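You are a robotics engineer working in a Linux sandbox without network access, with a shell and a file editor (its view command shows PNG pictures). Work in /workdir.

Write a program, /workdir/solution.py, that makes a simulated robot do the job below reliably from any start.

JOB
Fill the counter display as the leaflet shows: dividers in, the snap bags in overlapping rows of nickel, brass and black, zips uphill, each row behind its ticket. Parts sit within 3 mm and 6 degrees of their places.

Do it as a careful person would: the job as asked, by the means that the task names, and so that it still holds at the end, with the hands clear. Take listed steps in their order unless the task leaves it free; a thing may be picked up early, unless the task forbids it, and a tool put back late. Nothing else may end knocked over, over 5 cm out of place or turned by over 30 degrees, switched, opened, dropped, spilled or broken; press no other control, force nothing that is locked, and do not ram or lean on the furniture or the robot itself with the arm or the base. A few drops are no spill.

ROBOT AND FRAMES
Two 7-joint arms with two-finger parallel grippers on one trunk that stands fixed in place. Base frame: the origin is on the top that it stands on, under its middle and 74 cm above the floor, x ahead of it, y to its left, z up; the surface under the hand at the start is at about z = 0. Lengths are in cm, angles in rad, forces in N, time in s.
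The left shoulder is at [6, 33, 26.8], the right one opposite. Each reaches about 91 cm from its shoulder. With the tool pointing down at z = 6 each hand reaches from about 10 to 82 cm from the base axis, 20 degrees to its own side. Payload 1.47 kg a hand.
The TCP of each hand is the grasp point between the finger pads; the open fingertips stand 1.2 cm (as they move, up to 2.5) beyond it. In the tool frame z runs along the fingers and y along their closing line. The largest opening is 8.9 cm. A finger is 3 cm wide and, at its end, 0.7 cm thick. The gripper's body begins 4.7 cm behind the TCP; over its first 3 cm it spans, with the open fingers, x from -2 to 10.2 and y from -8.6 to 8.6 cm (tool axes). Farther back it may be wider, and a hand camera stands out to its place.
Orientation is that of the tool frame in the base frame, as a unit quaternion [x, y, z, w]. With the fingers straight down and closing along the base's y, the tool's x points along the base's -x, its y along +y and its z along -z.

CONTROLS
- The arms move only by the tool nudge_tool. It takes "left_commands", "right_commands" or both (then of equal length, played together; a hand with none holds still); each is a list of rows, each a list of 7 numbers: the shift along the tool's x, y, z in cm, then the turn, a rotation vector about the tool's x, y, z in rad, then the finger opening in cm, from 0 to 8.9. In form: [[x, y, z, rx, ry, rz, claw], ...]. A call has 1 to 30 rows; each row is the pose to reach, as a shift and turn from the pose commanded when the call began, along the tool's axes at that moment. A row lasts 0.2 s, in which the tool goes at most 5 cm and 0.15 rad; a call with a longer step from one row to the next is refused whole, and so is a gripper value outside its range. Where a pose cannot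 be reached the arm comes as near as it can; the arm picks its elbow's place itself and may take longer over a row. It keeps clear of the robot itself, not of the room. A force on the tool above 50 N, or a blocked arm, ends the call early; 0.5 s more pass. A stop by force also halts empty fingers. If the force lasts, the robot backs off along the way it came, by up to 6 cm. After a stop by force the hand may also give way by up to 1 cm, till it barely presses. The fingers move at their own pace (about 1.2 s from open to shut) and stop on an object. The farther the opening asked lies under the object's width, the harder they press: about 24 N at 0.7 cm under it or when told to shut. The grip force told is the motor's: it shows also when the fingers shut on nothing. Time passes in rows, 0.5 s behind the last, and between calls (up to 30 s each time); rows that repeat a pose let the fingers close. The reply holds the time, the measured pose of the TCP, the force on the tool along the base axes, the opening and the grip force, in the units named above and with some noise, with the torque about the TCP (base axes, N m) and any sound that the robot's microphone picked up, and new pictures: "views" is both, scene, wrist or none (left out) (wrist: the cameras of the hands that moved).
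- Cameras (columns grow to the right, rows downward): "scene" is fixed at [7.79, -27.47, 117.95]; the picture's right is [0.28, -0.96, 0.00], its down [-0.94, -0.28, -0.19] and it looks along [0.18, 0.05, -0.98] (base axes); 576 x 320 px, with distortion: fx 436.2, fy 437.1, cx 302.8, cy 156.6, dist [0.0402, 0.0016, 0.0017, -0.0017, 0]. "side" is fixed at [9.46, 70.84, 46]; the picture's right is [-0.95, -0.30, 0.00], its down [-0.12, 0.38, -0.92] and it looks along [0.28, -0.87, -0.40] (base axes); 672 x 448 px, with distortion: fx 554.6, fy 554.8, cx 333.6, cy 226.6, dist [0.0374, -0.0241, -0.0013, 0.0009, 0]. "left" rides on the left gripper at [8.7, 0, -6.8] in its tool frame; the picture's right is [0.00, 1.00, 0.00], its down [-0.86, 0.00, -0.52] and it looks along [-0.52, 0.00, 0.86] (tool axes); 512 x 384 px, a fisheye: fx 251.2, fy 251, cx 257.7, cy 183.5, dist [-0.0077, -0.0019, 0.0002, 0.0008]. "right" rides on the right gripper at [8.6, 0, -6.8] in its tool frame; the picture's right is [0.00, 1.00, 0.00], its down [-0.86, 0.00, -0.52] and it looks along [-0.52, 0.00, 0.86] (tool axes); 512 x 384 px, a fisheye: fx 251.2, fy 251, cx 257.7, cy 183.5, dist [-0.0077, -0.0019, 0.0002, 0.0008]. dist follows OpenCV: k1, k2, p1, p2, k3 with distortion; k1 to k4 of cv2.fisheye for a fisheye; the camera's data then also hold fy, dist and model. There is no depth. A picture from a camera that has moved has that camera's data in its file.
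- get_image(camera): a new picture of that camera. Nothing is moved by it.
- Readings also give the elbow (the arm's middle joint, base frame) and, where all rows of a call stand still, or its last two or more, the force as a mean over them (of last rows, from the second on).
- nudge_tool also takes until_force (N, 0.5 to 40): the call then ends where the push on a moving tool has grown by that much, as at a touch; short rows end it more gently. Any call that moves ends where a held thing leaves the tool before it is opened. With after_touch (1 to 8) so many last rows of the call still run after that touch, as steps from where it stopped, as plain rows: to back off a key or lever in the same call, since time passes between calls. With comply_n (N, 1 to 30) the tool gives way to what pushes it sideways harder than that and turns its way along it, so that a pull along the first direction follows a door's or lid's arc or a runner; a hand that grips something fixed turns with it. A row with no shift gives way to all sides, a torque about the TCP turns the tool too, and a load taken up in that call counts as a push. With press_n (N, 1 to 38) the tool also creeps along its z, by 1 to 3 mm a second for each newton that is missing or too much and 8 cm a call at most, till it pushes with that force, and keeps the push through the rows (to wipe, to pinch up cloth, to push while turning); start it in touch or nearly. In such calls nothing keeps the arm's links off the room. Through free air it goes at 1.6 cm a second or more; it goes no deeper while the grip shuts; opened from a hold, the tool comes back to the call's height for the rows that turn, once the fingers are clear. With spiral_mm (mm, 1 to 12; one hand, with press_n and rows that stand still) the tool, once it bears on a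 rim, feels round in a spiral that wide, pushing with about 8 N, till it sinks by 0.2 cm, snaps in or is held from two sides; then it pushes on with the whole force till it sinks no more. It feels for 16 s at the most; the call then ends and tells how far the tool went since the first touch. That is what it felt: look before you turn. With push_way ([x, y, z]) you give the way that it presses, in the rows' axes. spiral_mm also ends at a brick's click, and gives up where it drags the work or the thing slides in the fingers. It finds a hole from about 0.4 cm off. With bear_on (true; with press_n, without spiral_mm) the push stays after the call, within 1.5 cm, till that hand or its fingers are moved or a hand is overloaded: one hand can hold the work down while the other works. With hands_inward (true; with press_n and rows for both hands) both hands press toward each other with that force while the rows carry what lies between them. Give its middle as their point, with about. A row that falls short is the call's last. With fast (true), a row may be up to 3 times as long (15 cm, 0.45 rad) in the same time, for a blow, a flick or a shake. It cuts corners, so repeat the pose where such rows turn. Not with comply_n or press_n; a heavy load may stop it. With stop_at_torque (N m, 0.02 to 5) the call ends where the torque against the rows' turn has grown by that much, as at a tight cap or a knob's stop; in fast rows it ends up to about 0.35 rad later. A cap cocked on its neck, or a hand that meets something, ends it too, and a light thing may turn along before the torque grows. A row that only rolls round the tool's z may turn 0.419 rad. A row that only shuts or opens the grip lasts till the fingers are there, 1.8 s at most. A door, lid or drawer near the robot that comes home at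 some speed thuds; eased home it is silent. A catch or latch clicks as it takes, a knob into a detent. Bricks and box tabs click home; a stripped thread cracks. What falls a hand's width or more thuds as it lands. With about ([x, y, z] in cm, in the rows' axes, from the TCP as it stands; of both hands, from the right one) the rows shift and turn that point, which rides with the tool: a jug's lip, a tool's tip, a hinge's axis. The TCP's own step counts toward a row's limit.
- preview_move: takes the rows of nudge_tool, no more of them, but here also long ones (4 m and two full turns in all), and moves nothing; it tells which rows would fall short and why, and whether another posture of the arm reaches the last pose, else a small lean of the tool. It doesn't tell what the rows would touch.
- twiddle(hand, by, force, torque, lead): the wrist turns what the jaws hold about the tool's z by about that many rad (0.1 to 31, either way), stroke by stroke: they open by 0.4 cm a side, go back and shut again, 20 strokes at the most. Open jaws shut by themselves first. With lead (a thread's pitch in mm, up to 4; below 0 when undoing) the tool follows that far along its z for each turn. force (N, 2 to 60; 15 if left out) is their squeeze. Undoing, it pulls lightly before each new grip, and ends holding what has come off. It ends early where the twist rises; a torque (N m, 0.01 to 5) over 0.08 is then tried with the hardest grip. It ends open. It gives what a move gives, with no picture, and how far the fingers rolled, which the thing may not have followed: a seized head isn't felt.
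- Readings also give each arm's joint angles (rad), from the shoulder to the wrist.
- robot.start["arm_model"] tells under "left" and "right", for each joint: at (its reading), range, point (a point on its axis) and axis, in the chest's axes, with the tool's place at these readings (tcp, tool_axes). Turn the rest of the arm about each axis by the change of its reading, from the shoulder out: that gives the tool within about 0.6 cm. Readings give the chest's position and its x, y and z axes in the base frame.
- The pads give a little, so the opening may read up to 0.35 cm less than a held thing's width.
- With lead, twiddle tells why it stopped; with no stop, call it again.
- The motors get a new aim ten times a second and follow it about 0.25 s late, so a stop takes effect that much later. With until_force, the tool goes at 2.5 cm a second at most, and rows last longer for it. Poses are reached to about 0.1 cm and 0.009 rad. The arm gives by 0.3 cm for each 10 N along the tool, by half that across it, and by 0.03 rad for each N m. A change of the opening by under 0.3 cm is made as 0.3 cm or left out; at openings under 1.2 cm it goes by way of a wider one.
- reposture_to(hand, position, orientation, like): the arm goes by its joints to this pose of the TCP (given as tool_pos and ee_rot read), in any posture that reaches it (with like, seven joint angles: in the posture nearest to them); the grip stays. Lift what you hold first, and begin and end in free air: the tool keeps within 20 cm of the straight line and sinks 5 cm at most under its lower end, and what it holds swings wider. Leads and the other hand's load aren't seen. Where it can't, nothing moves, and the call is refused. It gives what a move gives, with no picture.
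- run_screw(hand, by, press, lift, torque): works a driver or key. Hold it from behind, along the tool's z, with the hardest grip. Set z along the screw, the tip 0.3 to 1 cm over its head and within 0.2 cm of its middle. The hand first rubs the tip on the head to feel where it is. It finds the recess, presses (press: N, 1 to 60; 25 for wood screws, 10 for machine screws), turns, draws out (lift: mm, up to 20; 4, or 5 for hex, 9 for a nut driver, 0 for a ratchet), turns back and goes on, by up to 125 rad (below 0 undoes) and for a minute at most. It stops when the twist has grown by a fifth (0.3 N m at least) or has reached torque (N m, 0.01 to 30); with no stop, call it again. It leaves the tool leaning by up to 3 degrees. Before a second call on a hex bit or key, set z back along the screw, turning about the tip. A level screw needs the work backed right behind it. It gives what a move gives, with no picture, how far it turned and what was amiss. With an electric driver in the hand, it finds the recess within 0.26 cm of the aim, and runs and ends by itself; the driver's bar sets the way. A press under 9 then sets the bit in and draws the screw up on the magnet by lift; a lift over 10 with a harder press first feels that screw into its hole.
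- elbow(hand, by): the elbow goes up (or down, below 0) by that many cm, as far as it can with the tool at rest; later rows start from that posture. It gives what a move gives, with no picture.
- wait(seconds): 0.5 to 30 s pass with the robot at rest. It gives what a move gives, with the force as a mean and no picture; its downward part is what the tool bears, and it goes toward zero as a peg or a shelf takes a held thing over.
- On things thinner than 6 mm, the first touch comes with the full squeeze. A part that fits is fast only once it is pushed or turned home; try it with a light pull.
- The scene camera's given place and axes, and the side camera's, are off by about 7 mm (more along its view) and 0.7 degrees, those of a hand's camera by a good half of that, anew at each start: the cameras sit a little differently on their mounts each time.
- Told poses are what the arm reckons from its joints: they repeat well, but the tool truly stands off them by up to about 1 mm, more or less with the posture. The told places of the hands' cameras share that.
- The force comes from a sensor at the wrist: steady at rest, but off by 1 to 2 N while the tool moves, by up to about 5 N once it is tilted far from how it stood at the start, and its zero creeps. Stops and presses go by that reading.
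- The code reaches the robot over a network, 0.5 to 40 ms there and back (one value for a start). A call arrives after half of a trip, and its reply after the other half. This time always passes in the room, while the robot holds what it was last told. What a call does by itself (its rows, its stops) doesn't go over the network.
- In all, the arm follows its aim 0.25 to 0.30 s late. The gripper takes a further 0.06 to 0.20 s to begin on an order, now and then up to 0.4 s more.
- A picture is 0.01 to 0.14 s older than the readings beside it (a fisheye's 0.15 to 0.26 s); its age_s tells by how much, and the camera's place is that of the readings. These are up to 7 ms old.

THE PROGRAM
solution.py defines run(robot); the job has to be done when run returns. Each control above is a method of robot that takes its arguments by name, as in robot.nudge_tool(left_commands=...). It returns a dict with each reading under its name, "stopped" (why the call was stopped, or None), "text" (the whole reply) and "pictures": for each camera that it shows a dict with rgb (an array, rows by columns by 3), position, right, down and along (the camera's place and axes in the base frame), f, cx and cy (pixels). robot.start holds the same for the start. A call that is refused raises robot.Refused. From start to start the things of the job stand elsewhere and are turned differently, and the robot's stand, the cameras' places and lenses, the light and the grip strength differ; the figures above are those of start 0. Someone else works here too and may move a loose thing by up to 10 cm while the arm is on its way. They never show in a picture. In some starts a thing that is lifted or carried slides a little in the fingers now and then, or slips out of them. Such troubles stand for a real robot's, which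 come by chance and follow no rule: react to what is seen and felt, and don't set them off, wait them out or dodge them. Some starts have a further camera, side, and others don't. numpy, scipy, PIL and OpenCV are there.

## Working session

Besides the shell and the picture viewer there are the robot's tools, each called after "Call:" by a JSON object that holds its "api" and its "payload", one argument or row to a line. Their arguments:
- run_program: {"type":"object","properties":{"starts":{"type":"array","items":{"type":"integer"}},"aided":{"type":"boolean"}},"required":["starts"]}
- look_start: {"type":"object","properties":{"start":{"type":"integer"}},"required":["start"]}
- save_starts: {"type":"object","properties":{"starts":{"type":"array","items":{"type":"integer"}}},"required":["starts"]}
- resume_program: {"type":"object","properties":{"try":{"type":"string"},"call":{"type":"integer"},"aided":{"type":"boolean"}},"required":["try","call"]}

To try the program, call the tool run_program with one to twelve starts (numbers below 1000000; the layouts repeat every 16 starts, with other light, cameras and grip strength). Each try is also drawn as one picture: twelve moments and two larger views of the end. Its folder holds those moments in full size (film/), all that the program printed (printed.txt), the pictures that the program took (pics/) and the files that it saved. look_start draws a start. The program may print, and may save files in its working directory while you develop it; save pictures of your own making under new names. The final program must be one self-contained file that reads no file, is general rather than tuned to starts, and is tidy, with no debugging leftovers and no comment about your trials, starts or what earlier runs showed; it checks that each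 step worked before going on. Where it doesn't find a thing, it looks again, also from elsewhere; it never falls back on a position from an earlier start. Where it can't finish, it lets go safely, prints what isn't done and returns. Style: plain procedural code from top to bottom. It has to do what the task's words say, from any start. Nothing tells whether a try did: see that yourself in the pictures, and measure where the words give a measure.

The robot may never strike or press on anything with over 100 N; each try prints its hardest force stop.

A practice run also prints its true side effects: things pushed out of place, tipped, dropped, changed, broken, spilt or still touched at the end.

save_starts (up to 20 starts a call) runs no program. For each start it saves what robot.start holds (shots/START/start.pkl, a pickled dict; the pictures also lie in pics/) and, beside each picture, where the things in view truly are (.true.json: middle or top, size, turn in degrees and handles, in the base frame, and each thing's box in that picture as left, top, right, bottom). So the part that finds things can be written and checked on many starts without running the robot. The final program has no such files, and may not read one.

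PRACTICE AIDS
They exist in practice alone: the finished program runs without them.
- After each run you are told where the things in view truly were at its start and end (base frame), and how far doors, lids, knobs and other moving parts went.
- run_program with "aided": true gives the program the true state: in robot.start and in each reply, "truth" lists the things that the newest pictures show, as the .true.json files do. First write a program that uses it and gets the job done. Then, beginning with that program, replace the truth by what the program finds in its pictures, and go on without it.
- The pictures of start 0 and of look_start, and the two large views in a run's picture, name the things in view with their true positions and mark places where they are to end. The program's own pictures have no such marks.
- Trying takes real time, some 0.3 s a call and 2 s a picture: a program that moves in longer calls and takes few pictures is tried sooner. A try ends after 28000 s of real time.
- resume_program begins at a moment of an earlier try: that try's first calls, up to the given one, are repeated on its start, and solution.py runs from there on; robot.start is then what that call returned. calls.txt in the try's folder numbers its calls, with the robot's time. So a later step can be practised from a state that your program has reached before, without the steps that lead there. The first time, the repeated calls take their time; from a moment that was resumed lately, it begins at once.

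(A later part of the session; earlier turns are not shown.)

Call:
{"api": "run_program", "payload": {
  "starts": [116,128,129,130,132,133,134,136,137,138],
  "aided": true
}}

```text
start 116: the program ran to its end; ended at 954 s after 593 calls; force stops 0; side effects: none; picture: runs/035_start116/film.png
truly, at the start (base frame, cm): counter display middle [27.5, -19.5, 2.3], turned 180.0 degrees; nickel snap bag middle [20.0, -1.9, 0.9], turned -87.0 degrees; nickel snap bag middle [37.9, 9.6, 0.9], turned -96.0 degrees; nickel snap bag middle [20.9, -57.5, 0.9], turned -82.0 degrees; brass snap bag middle [20.7, 20.1, 0.9], turned -74.0 degrees; brass snap bag middle [37.8, -2.3, 0.9], turned -75.0 degrees; brass snap bag middle [21.0, -37.5, 0.9], turned -63.0 degrees; black snap bag middle [13.1, 6.0, 0.9], turned -97.0 degrees; black snap bag middle [44.6, 19.2, 0.9], turned -77.0 degrees; black snap bag middle [17.5, -46.4, 0.9], turned -91.0 degrees; row divider middle [41.0, -46.3, 2.7], turned 11.0 degrees; row divider middle [44.6, -45.7, 2.7], turned 11.0 degrees; nickel ticket middle [32.6, -54.9, 2.2], turned -91.0 degrees; brass ticket middle [32.8, -39.3, 2.2], turned -91.0 degrees; black ticket middle [32.7, -47.1, 2.2], turned -91.0 degrees; counter display leaflet middle [61.8, -17.5, 13.3], turned -85.0 degrees
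truly, at the end (base frame, cm): counter display middle [27.5, -19.5, 2.3], turned 180.0 degrees; nickel snap bag middle [20.0, -1.9, 0.9], turned -87.0 degrees; nickel snap bag middle [37.9, 9.6, 0.9], turned -96.0 degrees; nickel snap bag middle [17.8, -58.5, 0.9], turned -90.0 degrees; brass snap bag middle [20.7, 20.1, 0.9], turned -74.0 degrees; brass snap bag middle [37.8, -2.3, 0.9], turned -75.0 degrees; brass snap bag middle [21.0, -37.5, 0.9], turned -63.0 degrees; black snap bag middle [13.1, 6.0, 0.9], turned -97.0 degrees; black snap bag middle [44.6, 19.2, 0.9], turned -77.0 degrees; black snap bag middle [16.9, -46.3, 0.9], turned -93.0 degrees; row divider middle [23.4, -20.4, 2.9], turned 180.0 degrees; row divider middle [31.6, -20.4, 2.9], turned 0.0 degrees; nickel ticket middle [23.9, -57.7, 0.1], turned -93.0 degrees; brass ticket middle [27.6, -9.0, 2.4], turned 180.0 degrees; black ticket middle [23.1, -48.8, 0.1], turned -89.0 degrees; green snap cap middle [27.8, -67.4, 0.9], turned -90.0 degrees
real 1415 s, 112 pictures, 3 done

start 128: the program ran to its end; ended at 976 s after 547 calls; force stops 0; side effects: none; picture: runs/035_start128/film.png
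truly, at the start (base frame, cm): counter display middle [28.5, -19.9, 2.3], turned -80.0 degrees; nickel snap bag middle [22.3, 0.0, 0.9], turned -80.0 degrees; nickel snap bag middle [38.5, 9.4, 0.9], turned -94.0 degrees; nickel snap bag middle [15.8, -56.4, 0.9], turned -79.0 degrees; brass snap bag middle [24.5, 18.8, 0.9], turned -117.0 degrees; brass snap bag middle [37.9, 0.6, 0.9], turned -91.0 degrees; brass snap bag middle [25.9, -40.8, 0.9], turned 90.0 degrees; black snap bag middle [20.9, 9.1, 0.9], turned -74.0 degrees; black snap bag middle [44.1, 18.7, 0.9], turned -73.0 degrees; black snap bag middle [19.7, -47.9, 0.9], turned -93.0 degrees; row divider middle [49.6, -46.9, 2.7], turned -22.0 degrees; row divider middle [53.0, -48.3, 2.7], turned -22.0 degrees; nickel ticket middle [35.4, -55.9, 2.2], turned -98.0 degrees; brass ticket middle [37.6, -40.5, 2.2], turned -98.0 degrees; black ticket middle [36.5, -48.2, 2.2], turned -98.0 degrees; counter display leaflet middle [58.6, -11.0, 13.3], turned -98.0 degrees
truly, at the end (base frame, cm): counter display middle [28.5, -19.9, 2.3], turned -80.0 degrees; nickel snap bag middle [22.3, 0.0, 0.9], turned -80.0 degrees; nickel snap bag middle [38.5, 9.4, 0.9], turned -94.0 degrees; nickel snap bag middle [15.8, -56.4, 0.9], turned -79.0 degrees; brass snap bag middle [24.5, 18.8, 0.9], turned -117.0 degrees; brass snap bag middle [37.9, 0.6, 0.9], turned -91.0 degrees; brass snap bag middle [25.4, -40.4, 0.9], turned 98.0 degrees; black snap bag middle [20.9, 9.1, 0.9], turned -74.0 degrees; black snap bag middle [44.1, 18.7, 0.9], turned -73.0 degrees; black snap bag middle [19.7, -47.9, 0.9], turned -93.0 degrees; row divider middle [28.7, -15.6, 2.9], turned 100.0 degrees; row divider middle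 [30.2, -23.7, 2.9], turned 100.0 degrees; nickel ticket middle [22.4, -56.3, 0.1], turned 93.0 degrees; brass ticket middle [18.2, -21.7, 2.4], turned -80.0 degrees; black ticket middle [43.2, -42.5, 0.1], turned -100.0 degrees; green snap cap middle [27.8, -67.4, 0.9], turned -90.0 degrees
real 1678 s, 100 pictures, 3 done

start 129: the program ran to its end; ended at 654 s after 464 calls; force stops 0; side effects: none; picture: runs/035_start129/film.png
truly, at the start (base frame, cm): counter display middle [35.8, -19.7, 2.3], turned 19.0 degrees; nickel snap bag middle [19.0, 0.8, 0.9], turned -96.0 degrees; nickel snap bag middle [37.6, 8.6, 0.9], turned -88.0 degrees; nickel snap bag middle [18.9, -56.4, 0.9], turned -98.0 degrees; brass snap bag middle [16.8, 17.5, 0.9], turned -92.0 degrees; brass snap bag middle [40.4, 0.0, 0.9], turned -85.0 degrees; brass snap bag middle [22.0, -40.8, 0.9], turned -88.0 degrees; black snap bag middle [21.9, 10.2, 0.9], turned -87.0 degrees; black snap bag middle [36.7, 17.9, 0.9], turned -17.0 degrees; black snap bag middle [21.9, -47.7, 0.9], turned -91.0 degrees; row divider middle [45.9, -50.6, 2.7], turned -3.0 degrees; row divider middle [49.5, -50.8, 2.7], turned -3.0 degrees; nickel ticket middle [34.8, -56.0, 2.2], turned -84.0 degrees; brass ticket middle [33.0, -40.5, 2.2], turned -84.0 degrees; black ticket middle [33.9, -48.3, 2.2], turned -84.0 degrees; counter display leaflet middle [66.0, -19.9, 13.3], turned -86.0 degrees
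truly, at the end (base frame, cm): counter display middle [35.7, -19.5, 2.3], turned 19.0 degrees; nickel snap bag middle [19.0, 0.8, 0.9], turned -96.0 degrees; nickel snap bag middle [37.6, 8.6, 0.9], turned -88.0 degrees; nickel snap bag middle [18.9, -56.4, 0.9], turned -98.0 degrees; brass snap bag middle [16.8, 17.5, 0.9], turned -92.0 degrees; brass snap bag middle [40.4, 0.0, 0.9], turned -85.0 degrees; brass snap bag middle [22.0, -40.8, 0.9], turned -88.0 degrees; black snap bag middle [21.9, 10.2, 0.9], turned -87.0 degrees; black snap bag middle [36.7, 17.9, 0.9], turned -17.0 degrees; black snap bag middle [21.9, -47.7, 0.9], turned -91.0 degrees; row divider middle [31.5, -20.0, 2.9], turned 19.0 degrees; row divider middle [39.2, -17.4, 2.9], turned 19.0 degrees; nickel ticket middle [31.4, -32.1, 2.4], turned 19.0 degrees; brass ticket middle [39.1, -29.4, 2.4], turned -161.0 degrees; black ticket middle [46.9, -26.8, 2.4], turned 19.0 degrees; ticket rest middle [34.1, -47.3, 0.8], turned -89.0 degrees
real 1063 s, 76 pictures, 5 done

start 130: the program ran to its end; ended at 842 s after 552 calls; force stops 0; side effects: none; picture: runs/035_start130/film.png
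truly, at the start (base frame, cm): counter display middle [35.9, -18.2, 2.3], turned -172.0 degrees; nickel snap bag middle [14.7, -9.3, 0.9], turned -113.0 degrees; nickel snap bag middle [47.1, 6.9, 0.9], turned -98.0 degrees; nickel snap bag middle [19.9, -57.7, 0.9], turned -78.0 degrees; brass snap bag middle [17.5, 16.5, 0.9], turned -103.0 degrees; brass snap bag middle [34.3, -0.7, 0.9], turned -91.0 degrees; brass snap bag middle [21.2, -36.8, 0.9], turned -84.0 degrees; black snap bag middle [18.6, 4.6, 0.9], turned -75.0 degrees; black snap bag middle [37.9, 16.5, 0.9], turned -123.0 degrees; black snap bag middle [22.2, -46.1, 0.9], turned -125.0 degrees; row divider middle [46.1, -48.2, 2.7], turned 31.0 degrees; row divider middle [49.2, -46.4, 2.7], turned 31.0 degrees; nickel ticket middle [33.9, -53.0, 2.2], turned -86.0 degrees; brass ticket middle [33.0, -37.4, 2.2], turned -86.0 degrees; black ticket middle [33.4, -45.2, 2.2], turned -86.0 degrees; counter display leaflet middle [64.1, -12.3, 13.3], turned -88.0 degrees
truly, at the end (base frame, cm): counter display middle [35.9, -18.2, 2.3], turned -172.0 degrees; nickel snap bag middle [14.7, -9.3, 0.9], turned -113.0 degrees; nickel snap bag middle [47.1, 6.9, 0.9], turned -98.0 degrees; nickel snap bag middle [19.9, -57.7, 0.9], turned -78.0 degrees; brass snap bag middle [17.5, 16.5, 0.9], turned -103.0 degrees; brass snap bag middle [34.3, -0.7, 0.9], turned -91.0 degrees; brass snap bag middle [21.2, -36.8, 0.9], turned -84.0 degrees; black snap bag middle [18.6, 4.6, 0.9], turned -75.0 degrees; black snap bag middle [37.9, 16.5, 0.9], turned -123.0 degrees; black snap bag middle [22.2, -46.1, 0.9], turned -125.0 degrees; row divider middle [32.0, -19.7, 2.9], turned -172.0 degrees; row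 divider middle [40.1, -18.6, 2.9], turned 8.0 degrees; nickel ticket middle [42.6, -6.6, 2.4], turned -172.0 degrees; brass ticket middle [29.7, -24.5, 1.9], turned -82.0 degrees; black ticket middle [26.3, -9.0, 2.4], turned -172.0 degrees; counter display leaflet middle [64.1, -12.3, 13.3], turned -88.0 degrees
real 1321 s, 110 pictures, 4 done

start 132: the program ran to its end; ended at 1121 s after 697 calls; force stops 0; side effects: none; picture: runs/035_start132/film.png
truly, at the start (base frame, cm): counter display middle [27.5, -19.5, 2.3], turned 180.0 degrees; nickel snap bag middle [20.0, -1.9, 0.9], turned -87.0 degrees; nickel snap bag middle [37.9, 9.6, 0.9], turned -96.0 degrees; nickel snap bag middle [20.9, -57.5, 0.9], turned -82.0 degrees; brass snap bag middle [20.7, 20.1, 0.9], turned -74.0 degrees; brass snap bag middle [37.8, -2.3, 0.9], turned -75.0 degrees; brass snap bag middle [21.0, -37.5, 0.9], turned -63.0 degrees; black snap bag middle [13.1, 6.0, 0.9], turned -97.0 degrees; black snap bag middle [44.6, 19.2, 0.9], turned -77.0 degrees; black snap bag middle [17.5, -46.4, 0.9], turned -91.0 degrees; row divider middle [41.0, -46.3, 2.7], turned 11.0 degrees; row divider middle [44.6, -45.7, 2.7], turned 11.0 degrees; nickel ticket middle [32.6, -54.9, 2.2], turned -91.0 degrees; brass ticket middle [32.8, -39.3, 2.2], turned -91.0 degrees; black ticket middle [32.7, -47.1, 2.2], turned -91.0 degrees; counter display leaflet middle [61.8, -17.5, 13.3], turned -85.0 degrees
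truly, at the end (base frame, cm): counter display middle [27.5, -19.4, 2.3], turned 180.0 degrees; nickel snap bag middle [20.0, -1.9, 0.9], turned -87.0 degrees; nickel snap bag middle [37.9, 9.6, 0.9], turned -96.0 degrees; nickel snap bag middle [20.4, -56.6, 0.9], turned -85.0 degrees; brass snap bag middle [20.7, 20.1, 0.9], turned -74.0 degrees; brass snap bag middle [37.8, -2.3, 0.9], turned -75.0 degrees; brass snap bag middle [21.0, -37.5, 0.9], turned -63.0 degrees; black snap bag middle [13.1, 6.0, 0.9], turned -97.0 degrees; black snap bag middle [44.6, 19.2, 0.9], turned -77.0 degrees; black snap bag middle [17.5, -46.4, 0.9], turned -91.0 degrees; row divider middle [31.6, -20.3, 2.9], turned 180.0 degrees; row divider middle [23.4, -20.3, 2.9], turned 180.0 degrees; nickel ticket middle [23.8, -47.8, 0.1], turned -109.0 degrees; brass ticket middle [28.8, -36.9, 0.1], turned 2.0 degrees; black ticket middle [19.5, -8.9, 2.4], turned 180.0 degrees; ticket rest middle [32.7, -51.4, 0.8], turned -91.0 degrees
real 1683 s, 136 pictures, 3 done

start 133: the program ran to its end; ended at 1189 s after 730 calls; force stops 0; side effects: none; picture: runs/035_start133/film.png
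truly, at the start (base frame, cm): counter display middle [33.0, -19.9, 2.3], turned -89.0 degrees; nickel snap bag middle [16.9, -6.1, 0.9], turned 177.0 degrees; nickel snap bag middle [37.6, 9.1, 0.9], turned -104.0 degrees; nickel snap bag middle [17.0, -60.4, 0.9], turned 118.0 degrees; brass snap bag middle [10.6, 12.6, 0.9], turned -116.0 degrees; brass snap bag middle [36.9, -2.5, 0.9], turned -81.0 degrees; brass snap bag middle [20.4, -40.4, 0.9], turned -96.0 degrees; black snap bag middle [25.3, 11.5, 0.9], turned -88.0 degrees; black snap bag middle [24.8, 19.2, 0.9], turned -88.0 degrees; black snap bag middle [18.1, -50.8, 0.9], turned -73.0 degrees; row divider middle [40.1, -45.4, 2.7], turned 2.0 degrees; row divider middle [43.7, -45.3, 2.7], turned 2.0 degrees; nickel ticket middle [32.5, -57.6, 2.2], turned -93.0 degrees; brass ticket middle [33.2, -42.1, 2.2], turned -93.0 degrees; black ticket middle [32.8, -49.8, 2.2], turned -93.0 degrees; counter display leaflet middle [60.7, -26.7, 13.3], turned -83.0 degrees
truly, at the end (base frame, cm): counter display middle [33.1, -19.8, 2.3], turned -90.0 degrees; nickel snap bag middle [16.9, -6.1, 0.9], turned 177.0 degrees; nickel snap bag middle [37.6, 9.1, 0.9], turned -104.0 degrees; nickel snap bag middle [17.0, -60.4, 0.9], turned 118.0 degrees; brass snap bag middle [10.6, 12.6, 0.9], turned -116.0 degrees; brass snap bag middle [36.9, -2.5, 0.9], turned -81.0 degrees; brass snap bag middle [18.3, -40.4, 0.9], turned -93.0 degrees; black snap bag middle [25.3, 11.5, 0.9], turned -88.0 degrees; black snap bag middle [24.8, 19.2, 0.9], turned -88.0 degrees; black snap bag middle [17.4, -51.0, 0.9], turned -74.0 degrees; row divider middle [34.0, -23.9, 2.9], turned 90.0 degrees; row divider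 middle [34.0, -15.7, 2.9], turned -90.0 degrees; nickel ticket middle [35.2, -39.9, 0.1], turned -85.0 degrees; brass ticket middle [23.7, -50.5, 0.1], turned -96.0 degrees; black ticket middle [26.4, -44.6, 0.1], turned -92.0 degrees; ticket rest middle [31.8, -44.2, 0.8], turned -82.0 degrees
real 1730 s, 143 pictures, 2 done

start 134: the program ran to its end; ended at 1249 s after 749 calls; force stops 0; side effects: none; picture: runs/035_start134/film.png
truly, at the start (base frame, cm): counter display middle [32.9, -18.0, 2.3], turned -89.0 degrees; nickel snap bag middle [12.1, -11.5, 0.9], turned -72.0 degrees; nickel snap bag middle [48.7, 1.6, 0.9], turned -103.0 degrees; nickel snap bag middle [16.7, -58.6, 0.9], turned -109.0 degrees; brass snap bag middle [12.7, 14.5, 0.9], turned 160.0 degrees; brass snap bag middle [36.4, 4.3, 0.9], turned -95.0 degrees; brass snap bag middle [17.5, -37.6, 0.9], turned 161.0 degrees; black snap bag middle [13.3, 3.2, 0.9], turned -85.0 degrees; black snap bag middle [28.0, 19.9, 0.9], turned -95.0 degrees; black snap bag middle [17.0, -48.2, 0.9], turned -105.0 degrees; row divider middle [42.6, -48.2, 2.7], turned -12.0 degrees; row divider middle [46.1, -48.9, 2.7], turned -12.0 degrees; nickel ticket middle [32.4, -56.8, 2.2], turned -90.0 degrees; brass ticket middle [32.5, -41.2, 2.2], turned -90.0 degrees; black ticket middle [32.4, -49.0, 2.2], turned -90.0 degrees; counter display leaflet middle [63.5, -25.5, 13.3], turned -91.0 degrees
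truly, at the end (base frame, cm): counter display middle [33.0, -18.1, 2.3], turned -89.0 degrees; nickel snap bag middle [12.1, -11.5, 0.9], turned -72.0 degrees; nickel snap bag middle [48.7, 1.6, 0.9], turned -103.0 degrees; nickel snap bag middle [16.4, -58.8, 0.9], turned -118.0 degrees; brass snap bag middle [12.7, 14.5, 0.9], turned 160.0 degrees; brass snap bag middle [36.4, 4.3, 0.9], turned -95.0 degrees; brass snap bag middle [17.5, -37.6, 0.9], turned 161.0 degrees; black snap bag middle [13.3, 3.2, 0.9], turned -85.0 degrees; black snap bag middle [28.0, 19.9, 0.9], turned -95.0 degrees; black snap bag middle [16.9, -47.9, 0.9], turned -101.0 degrees; row divider middle [33.9, -22.2, 2.9], turned 91.0 degrees; row divider middle [33.7, -13.9, 2.9], turned -89.0 degrees; nickel ticket middle [21.6, -52.7, 0.1], turned -101.0 degrees; brass ticket middle [24.6, -42.0, 0.1], turned 79.0 degrees; black ticket middle [38.8, -26.6, 2.0], turned -24.0 degrees; ticket rest middle [30.9, -51.7, 0.8], turned -99.0 degrees
real 1754 s, 136 pictures, 2 done

start 136: the program ran to its end; ended at 1323 s after 866 calls; force stops 0; side effects: none; picture: runs/035_start136/film.png
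truly, at the start (base frame, cm): counter display middle [36.7, -20.9, 2.3], turned -91.0 degrees; nickel snap bag middle [18.3, -1.3, 0.9], turned -85.0 degrees; nickel snap bag middle [40.8, 8.6, 0.9], turned -74.0 degrees; nickel snap bag middle [18.6, -57.1, 0.9], turned -85.0 degrees; brass snap bag middle [14.1, 18.1, 0.9], turned -65.0 degrees; brass snap bag middle [37.5, -2.7, 0.9], turned -85.0 degrees; brass snap bag middle [17.8, -30.7, 0.9], turned -91.0 degrees; black snap bag middle [25.5, 10.3, 0.9], turned -96.0 degrees; black snap bag middle [43.3, 19.3, 0.9], turned -114.0 degrees; black snap bag middle [24.4, -48.3, 0.9], turned -117.0 degrees; row divider middle [43.3, -49.6, 2.7], turned -23.0 degrees; row divider middle [46.7, -51.0, 2.7], turned -23.0 degrees; nickel ticket middle [33.5, -55.8, 2.2], turned -90.0 degrees; brass ticket middle [33.5, -40.2, 2.2], turned -90.0 degrees; black ticket middle [33.5, -48.0, 2.2], turned -90.0 degrees; white snap cap middle [27.8, -72.6, 0.9], turned -90.0 degrees
truly, at the end (base frame, cm): counter display middle [36.7, -20.8, 2.3], turned -91.0 degrees; nickel snap bag middle [18.3, -1.3, 0.9], turned -85.0 degrees; nickel snap bag middle [40.8, 8.6, 0.9], turned -74.0 degrees; nickel snap bag middle [18.6, -57.1, 0.9], turned -85.0 degrees; brass snap bag middle [14.1, 18.1, 0.9], turned -65.0 degrees; brass snap bag middle [37.5, -2.7, 0.9], turned -85.0 degrees; brass snap bag middle [17.8, -30.7, 0.9], turned -91.0 degrees; black snap bag middle [25.5, 10.3, 0.9], turned -96.0 degrees; black snap bag middle [43.3, 19.3, 0.9], turned -114.0 degrees; black snap bag middle [24.0, -47.8, 0.9], turned -103.0 degrees; row divider middle [45.5, -50.8, 1.8], turned -38.0 degrees; row divider middle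 [37.8, -16.7, 2.9], turned -91.0 degrees; nickel ticket middle [29.1, -42.6, 0.3], turned -75.0 degrees; brass ticket middle [26.2, -20.6, 2.4], turned 89.0 degrees; black ticket middle [37.4, -40.8, 0.3], turned -99.0 degrees; ticket rest middle [33.0, -47.9, 0.8], turned -96.0 degrees
real 2071 s, 214 pictures, 2 done

start 137: the program ran to its end; ended at 798 s after 508 calls; force stops 0; side effects: none; picture: runs/035_start137/film.png
truly, at the start (base frame, cm): counter display middle [33.8, -19.4, 2.3], turned -88.0 degrees; nickel snap bag middle [11.8, -4.8, 0.9], turned -49.0 degrees; nickel snap bag middle [49.4, 8.8, 0.9], turned -73.0 degrees; nickel snap bag middle [20.6, -57.8, 0.9], turned -113.0 degrees; brass snap bag middle [15.1, 17.6, 0.9], turned -49.0 degrees; brass snap bag middle [35.6, 4.7, 0.9], turned -67.0 degrees; brass snap bag middle [23.1, -39.5, 0.9], turned -99.0 degrees; black snap bag middle [19.9, 5.5, 0.9], turned -103.0 degrees; black snap bag middle [43.0, 18.4, 0.9], turned -89.0 degrees; black snap bag middle [17.5, -48.1, 0.9], turned -101.0 degrees; row divider middle [40.9, -45.8, 2.7], turned 4.0 degrees; row divider middle [44.5, -45.5, 2.7], turned 4.0 degrees; nickel ticket middle [34.0, -55.1, 2.2], turned -86.0 degrees; brass ticket middle [33.1, -39.6, 2.2], turned -86.0 degrees; black ticket middle [33.5, -47.3, 2.2], turned -86.0 degrees; white snap cap middle [27.8, -72.6, 0.9], turned -90.0 degrees
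truly, at the end (base frame, cm): counter display middle [32.4, -18.8, 2.3], turned -89.0 degrees; nickel snap bag middle [11.8, -4.8, 0.9], turned -49.0 degrees; nickel snap bag middle [49.4, 8.8, 0.9], turned -73.0 degrees; nickel snap bag middle [20.6, -57.8, 0.9], turned -113.0 degrees; brass snap bag middle [15.1, 17.6, 0.9], turned -49.0 degrees; brass snap bag middle [35.6, 4.7, 0.9], turned -67.0 degrees; brass snap bag middle [23.1, -39.5, 0.9], turned -98.0 degrees; black snap bag middle [19.9, 5.5, 0.9], turned -103.0 degrees; black snap bag middle [43.0, 18.4, 0.9], turned -89.0 degrees; black snap bag middle [16.7, -48.1, 0.9], turned -98.0 degrees; row divider middle [33.4, -22.9, 2.9], turned 92.0 degrees; row divider middle [33.2, -14.7, 2.9], turned 91.0 degrees; nickel ticket middle [21.7, -10.8, 2.4], turned -88.0 degrees; brass ticket middle [21.9, -19.1, 2.4], turned -89.0 degrees; black ticket middle [27.8, -50.2, 0.1], turned -93.0 degrees; white snap cap middle [27.8, -72.6, 0.9], turned -90.0 degrees
real 1193 s, 97 pictures, 4 done

start 138: the program ran to its end; ended at 1082 s after 603 calls; force stops 0; side effects: none; picture: runs/035_start138/film.png
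truly, at the start (base frame, cm): counter display middle [26.9, -20.4, 2.3], turned -96.0 degrees; nickel snap bag middle [22.5, -2.1, 0.9], turned 91.0 degrees; nickel snap bag middle [37.2, 8.6, 0.9], turned -94.0 degrees; nickel snap bag middle [21.1, -57.6, 0.9], turned -81.0 degrees; brass snap bag middle [22.9, 19.7, 0.9], turned -74.0 degrees; brass snap bag middle [33.7, -1.9, 0.9], turned -89.0 degrees; brass snap bag middle [19.4, -39.9, 0.9], turned -73.0 degrees; black snap bag middle [14.2, 7.4, 0.9], turned 121.0 degrees; black snap bag middle [48.8, 14.6, 0.9], turned -83.0 degrees; black snap bag middle [20.4, -50.1, 0.9], turned 89.0 degrees; row divider middle [41.3, -48.4, 2.7], turned -7.0 degrees; row divider middle [44.8, -48.8, 2.7], turned -7.0 degrees; nickel ticket middle [32.8, -55.4, 2.2], turned -94.0 degrees; brass ticket middle [33.9, -39.9, 2.2], turned -94.0 degrees; black ticket middle [33.4, -47.7, 2.2], turned -94.0 degrees; counter display leaflet middle [64.1, -21.8, 13.3], turned -94.0 degrees
truly, at the end (base frame, cm): counter display middle [26.8, -20.3, 2.3], turned -97.0 degrees; nickel snap bag middle [22.5, -2.1, 0.9], turned 91.0 degrees; nickel snap bag middle [37.2, 8.6, 0.9], turned -94.0 degrees; nickel snap bag middle [19.2, -58.1, 0.9], turned -90.0 degrees; brass snap bag middle [22.9, 19.7, 0.9], turned -74.0 degrees; brass snap bag middle [33.7, -1.9, 0.9], turned -89.0 degrees; brass snap bag middle [19.4, -39.9, 0.9], turned -73.0 degrees; black snap bag middle [14.2, 7.4, 0.9], turned 121.0 degrees; black snap bag middle [48.8, 14.6, 0.9], turned -83.0 degrees; black snap bag middle [20.4, -50.1, 0.9], turned 89.0 degrees; row divider middle [28.1, -16.3, 2.9], turned -97.0 degrees; row divider middle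 [27.2, -24.5, 2.9], turned 83.0 degrees; nickel ticket middle [17.3, -11.0, 2.4], turned -97.0 degrees; brass ticket middle [16.4, -19.0, 2.4], turned -97.0 degrees; black ticket middle [27.1, -47.1, 0.1], turned -143.0 degrees; white snap cap middle [27.8, -72.6, 0.9], turned -90.0 degrees
real 1695 s, 112 pictures, 4 done
```

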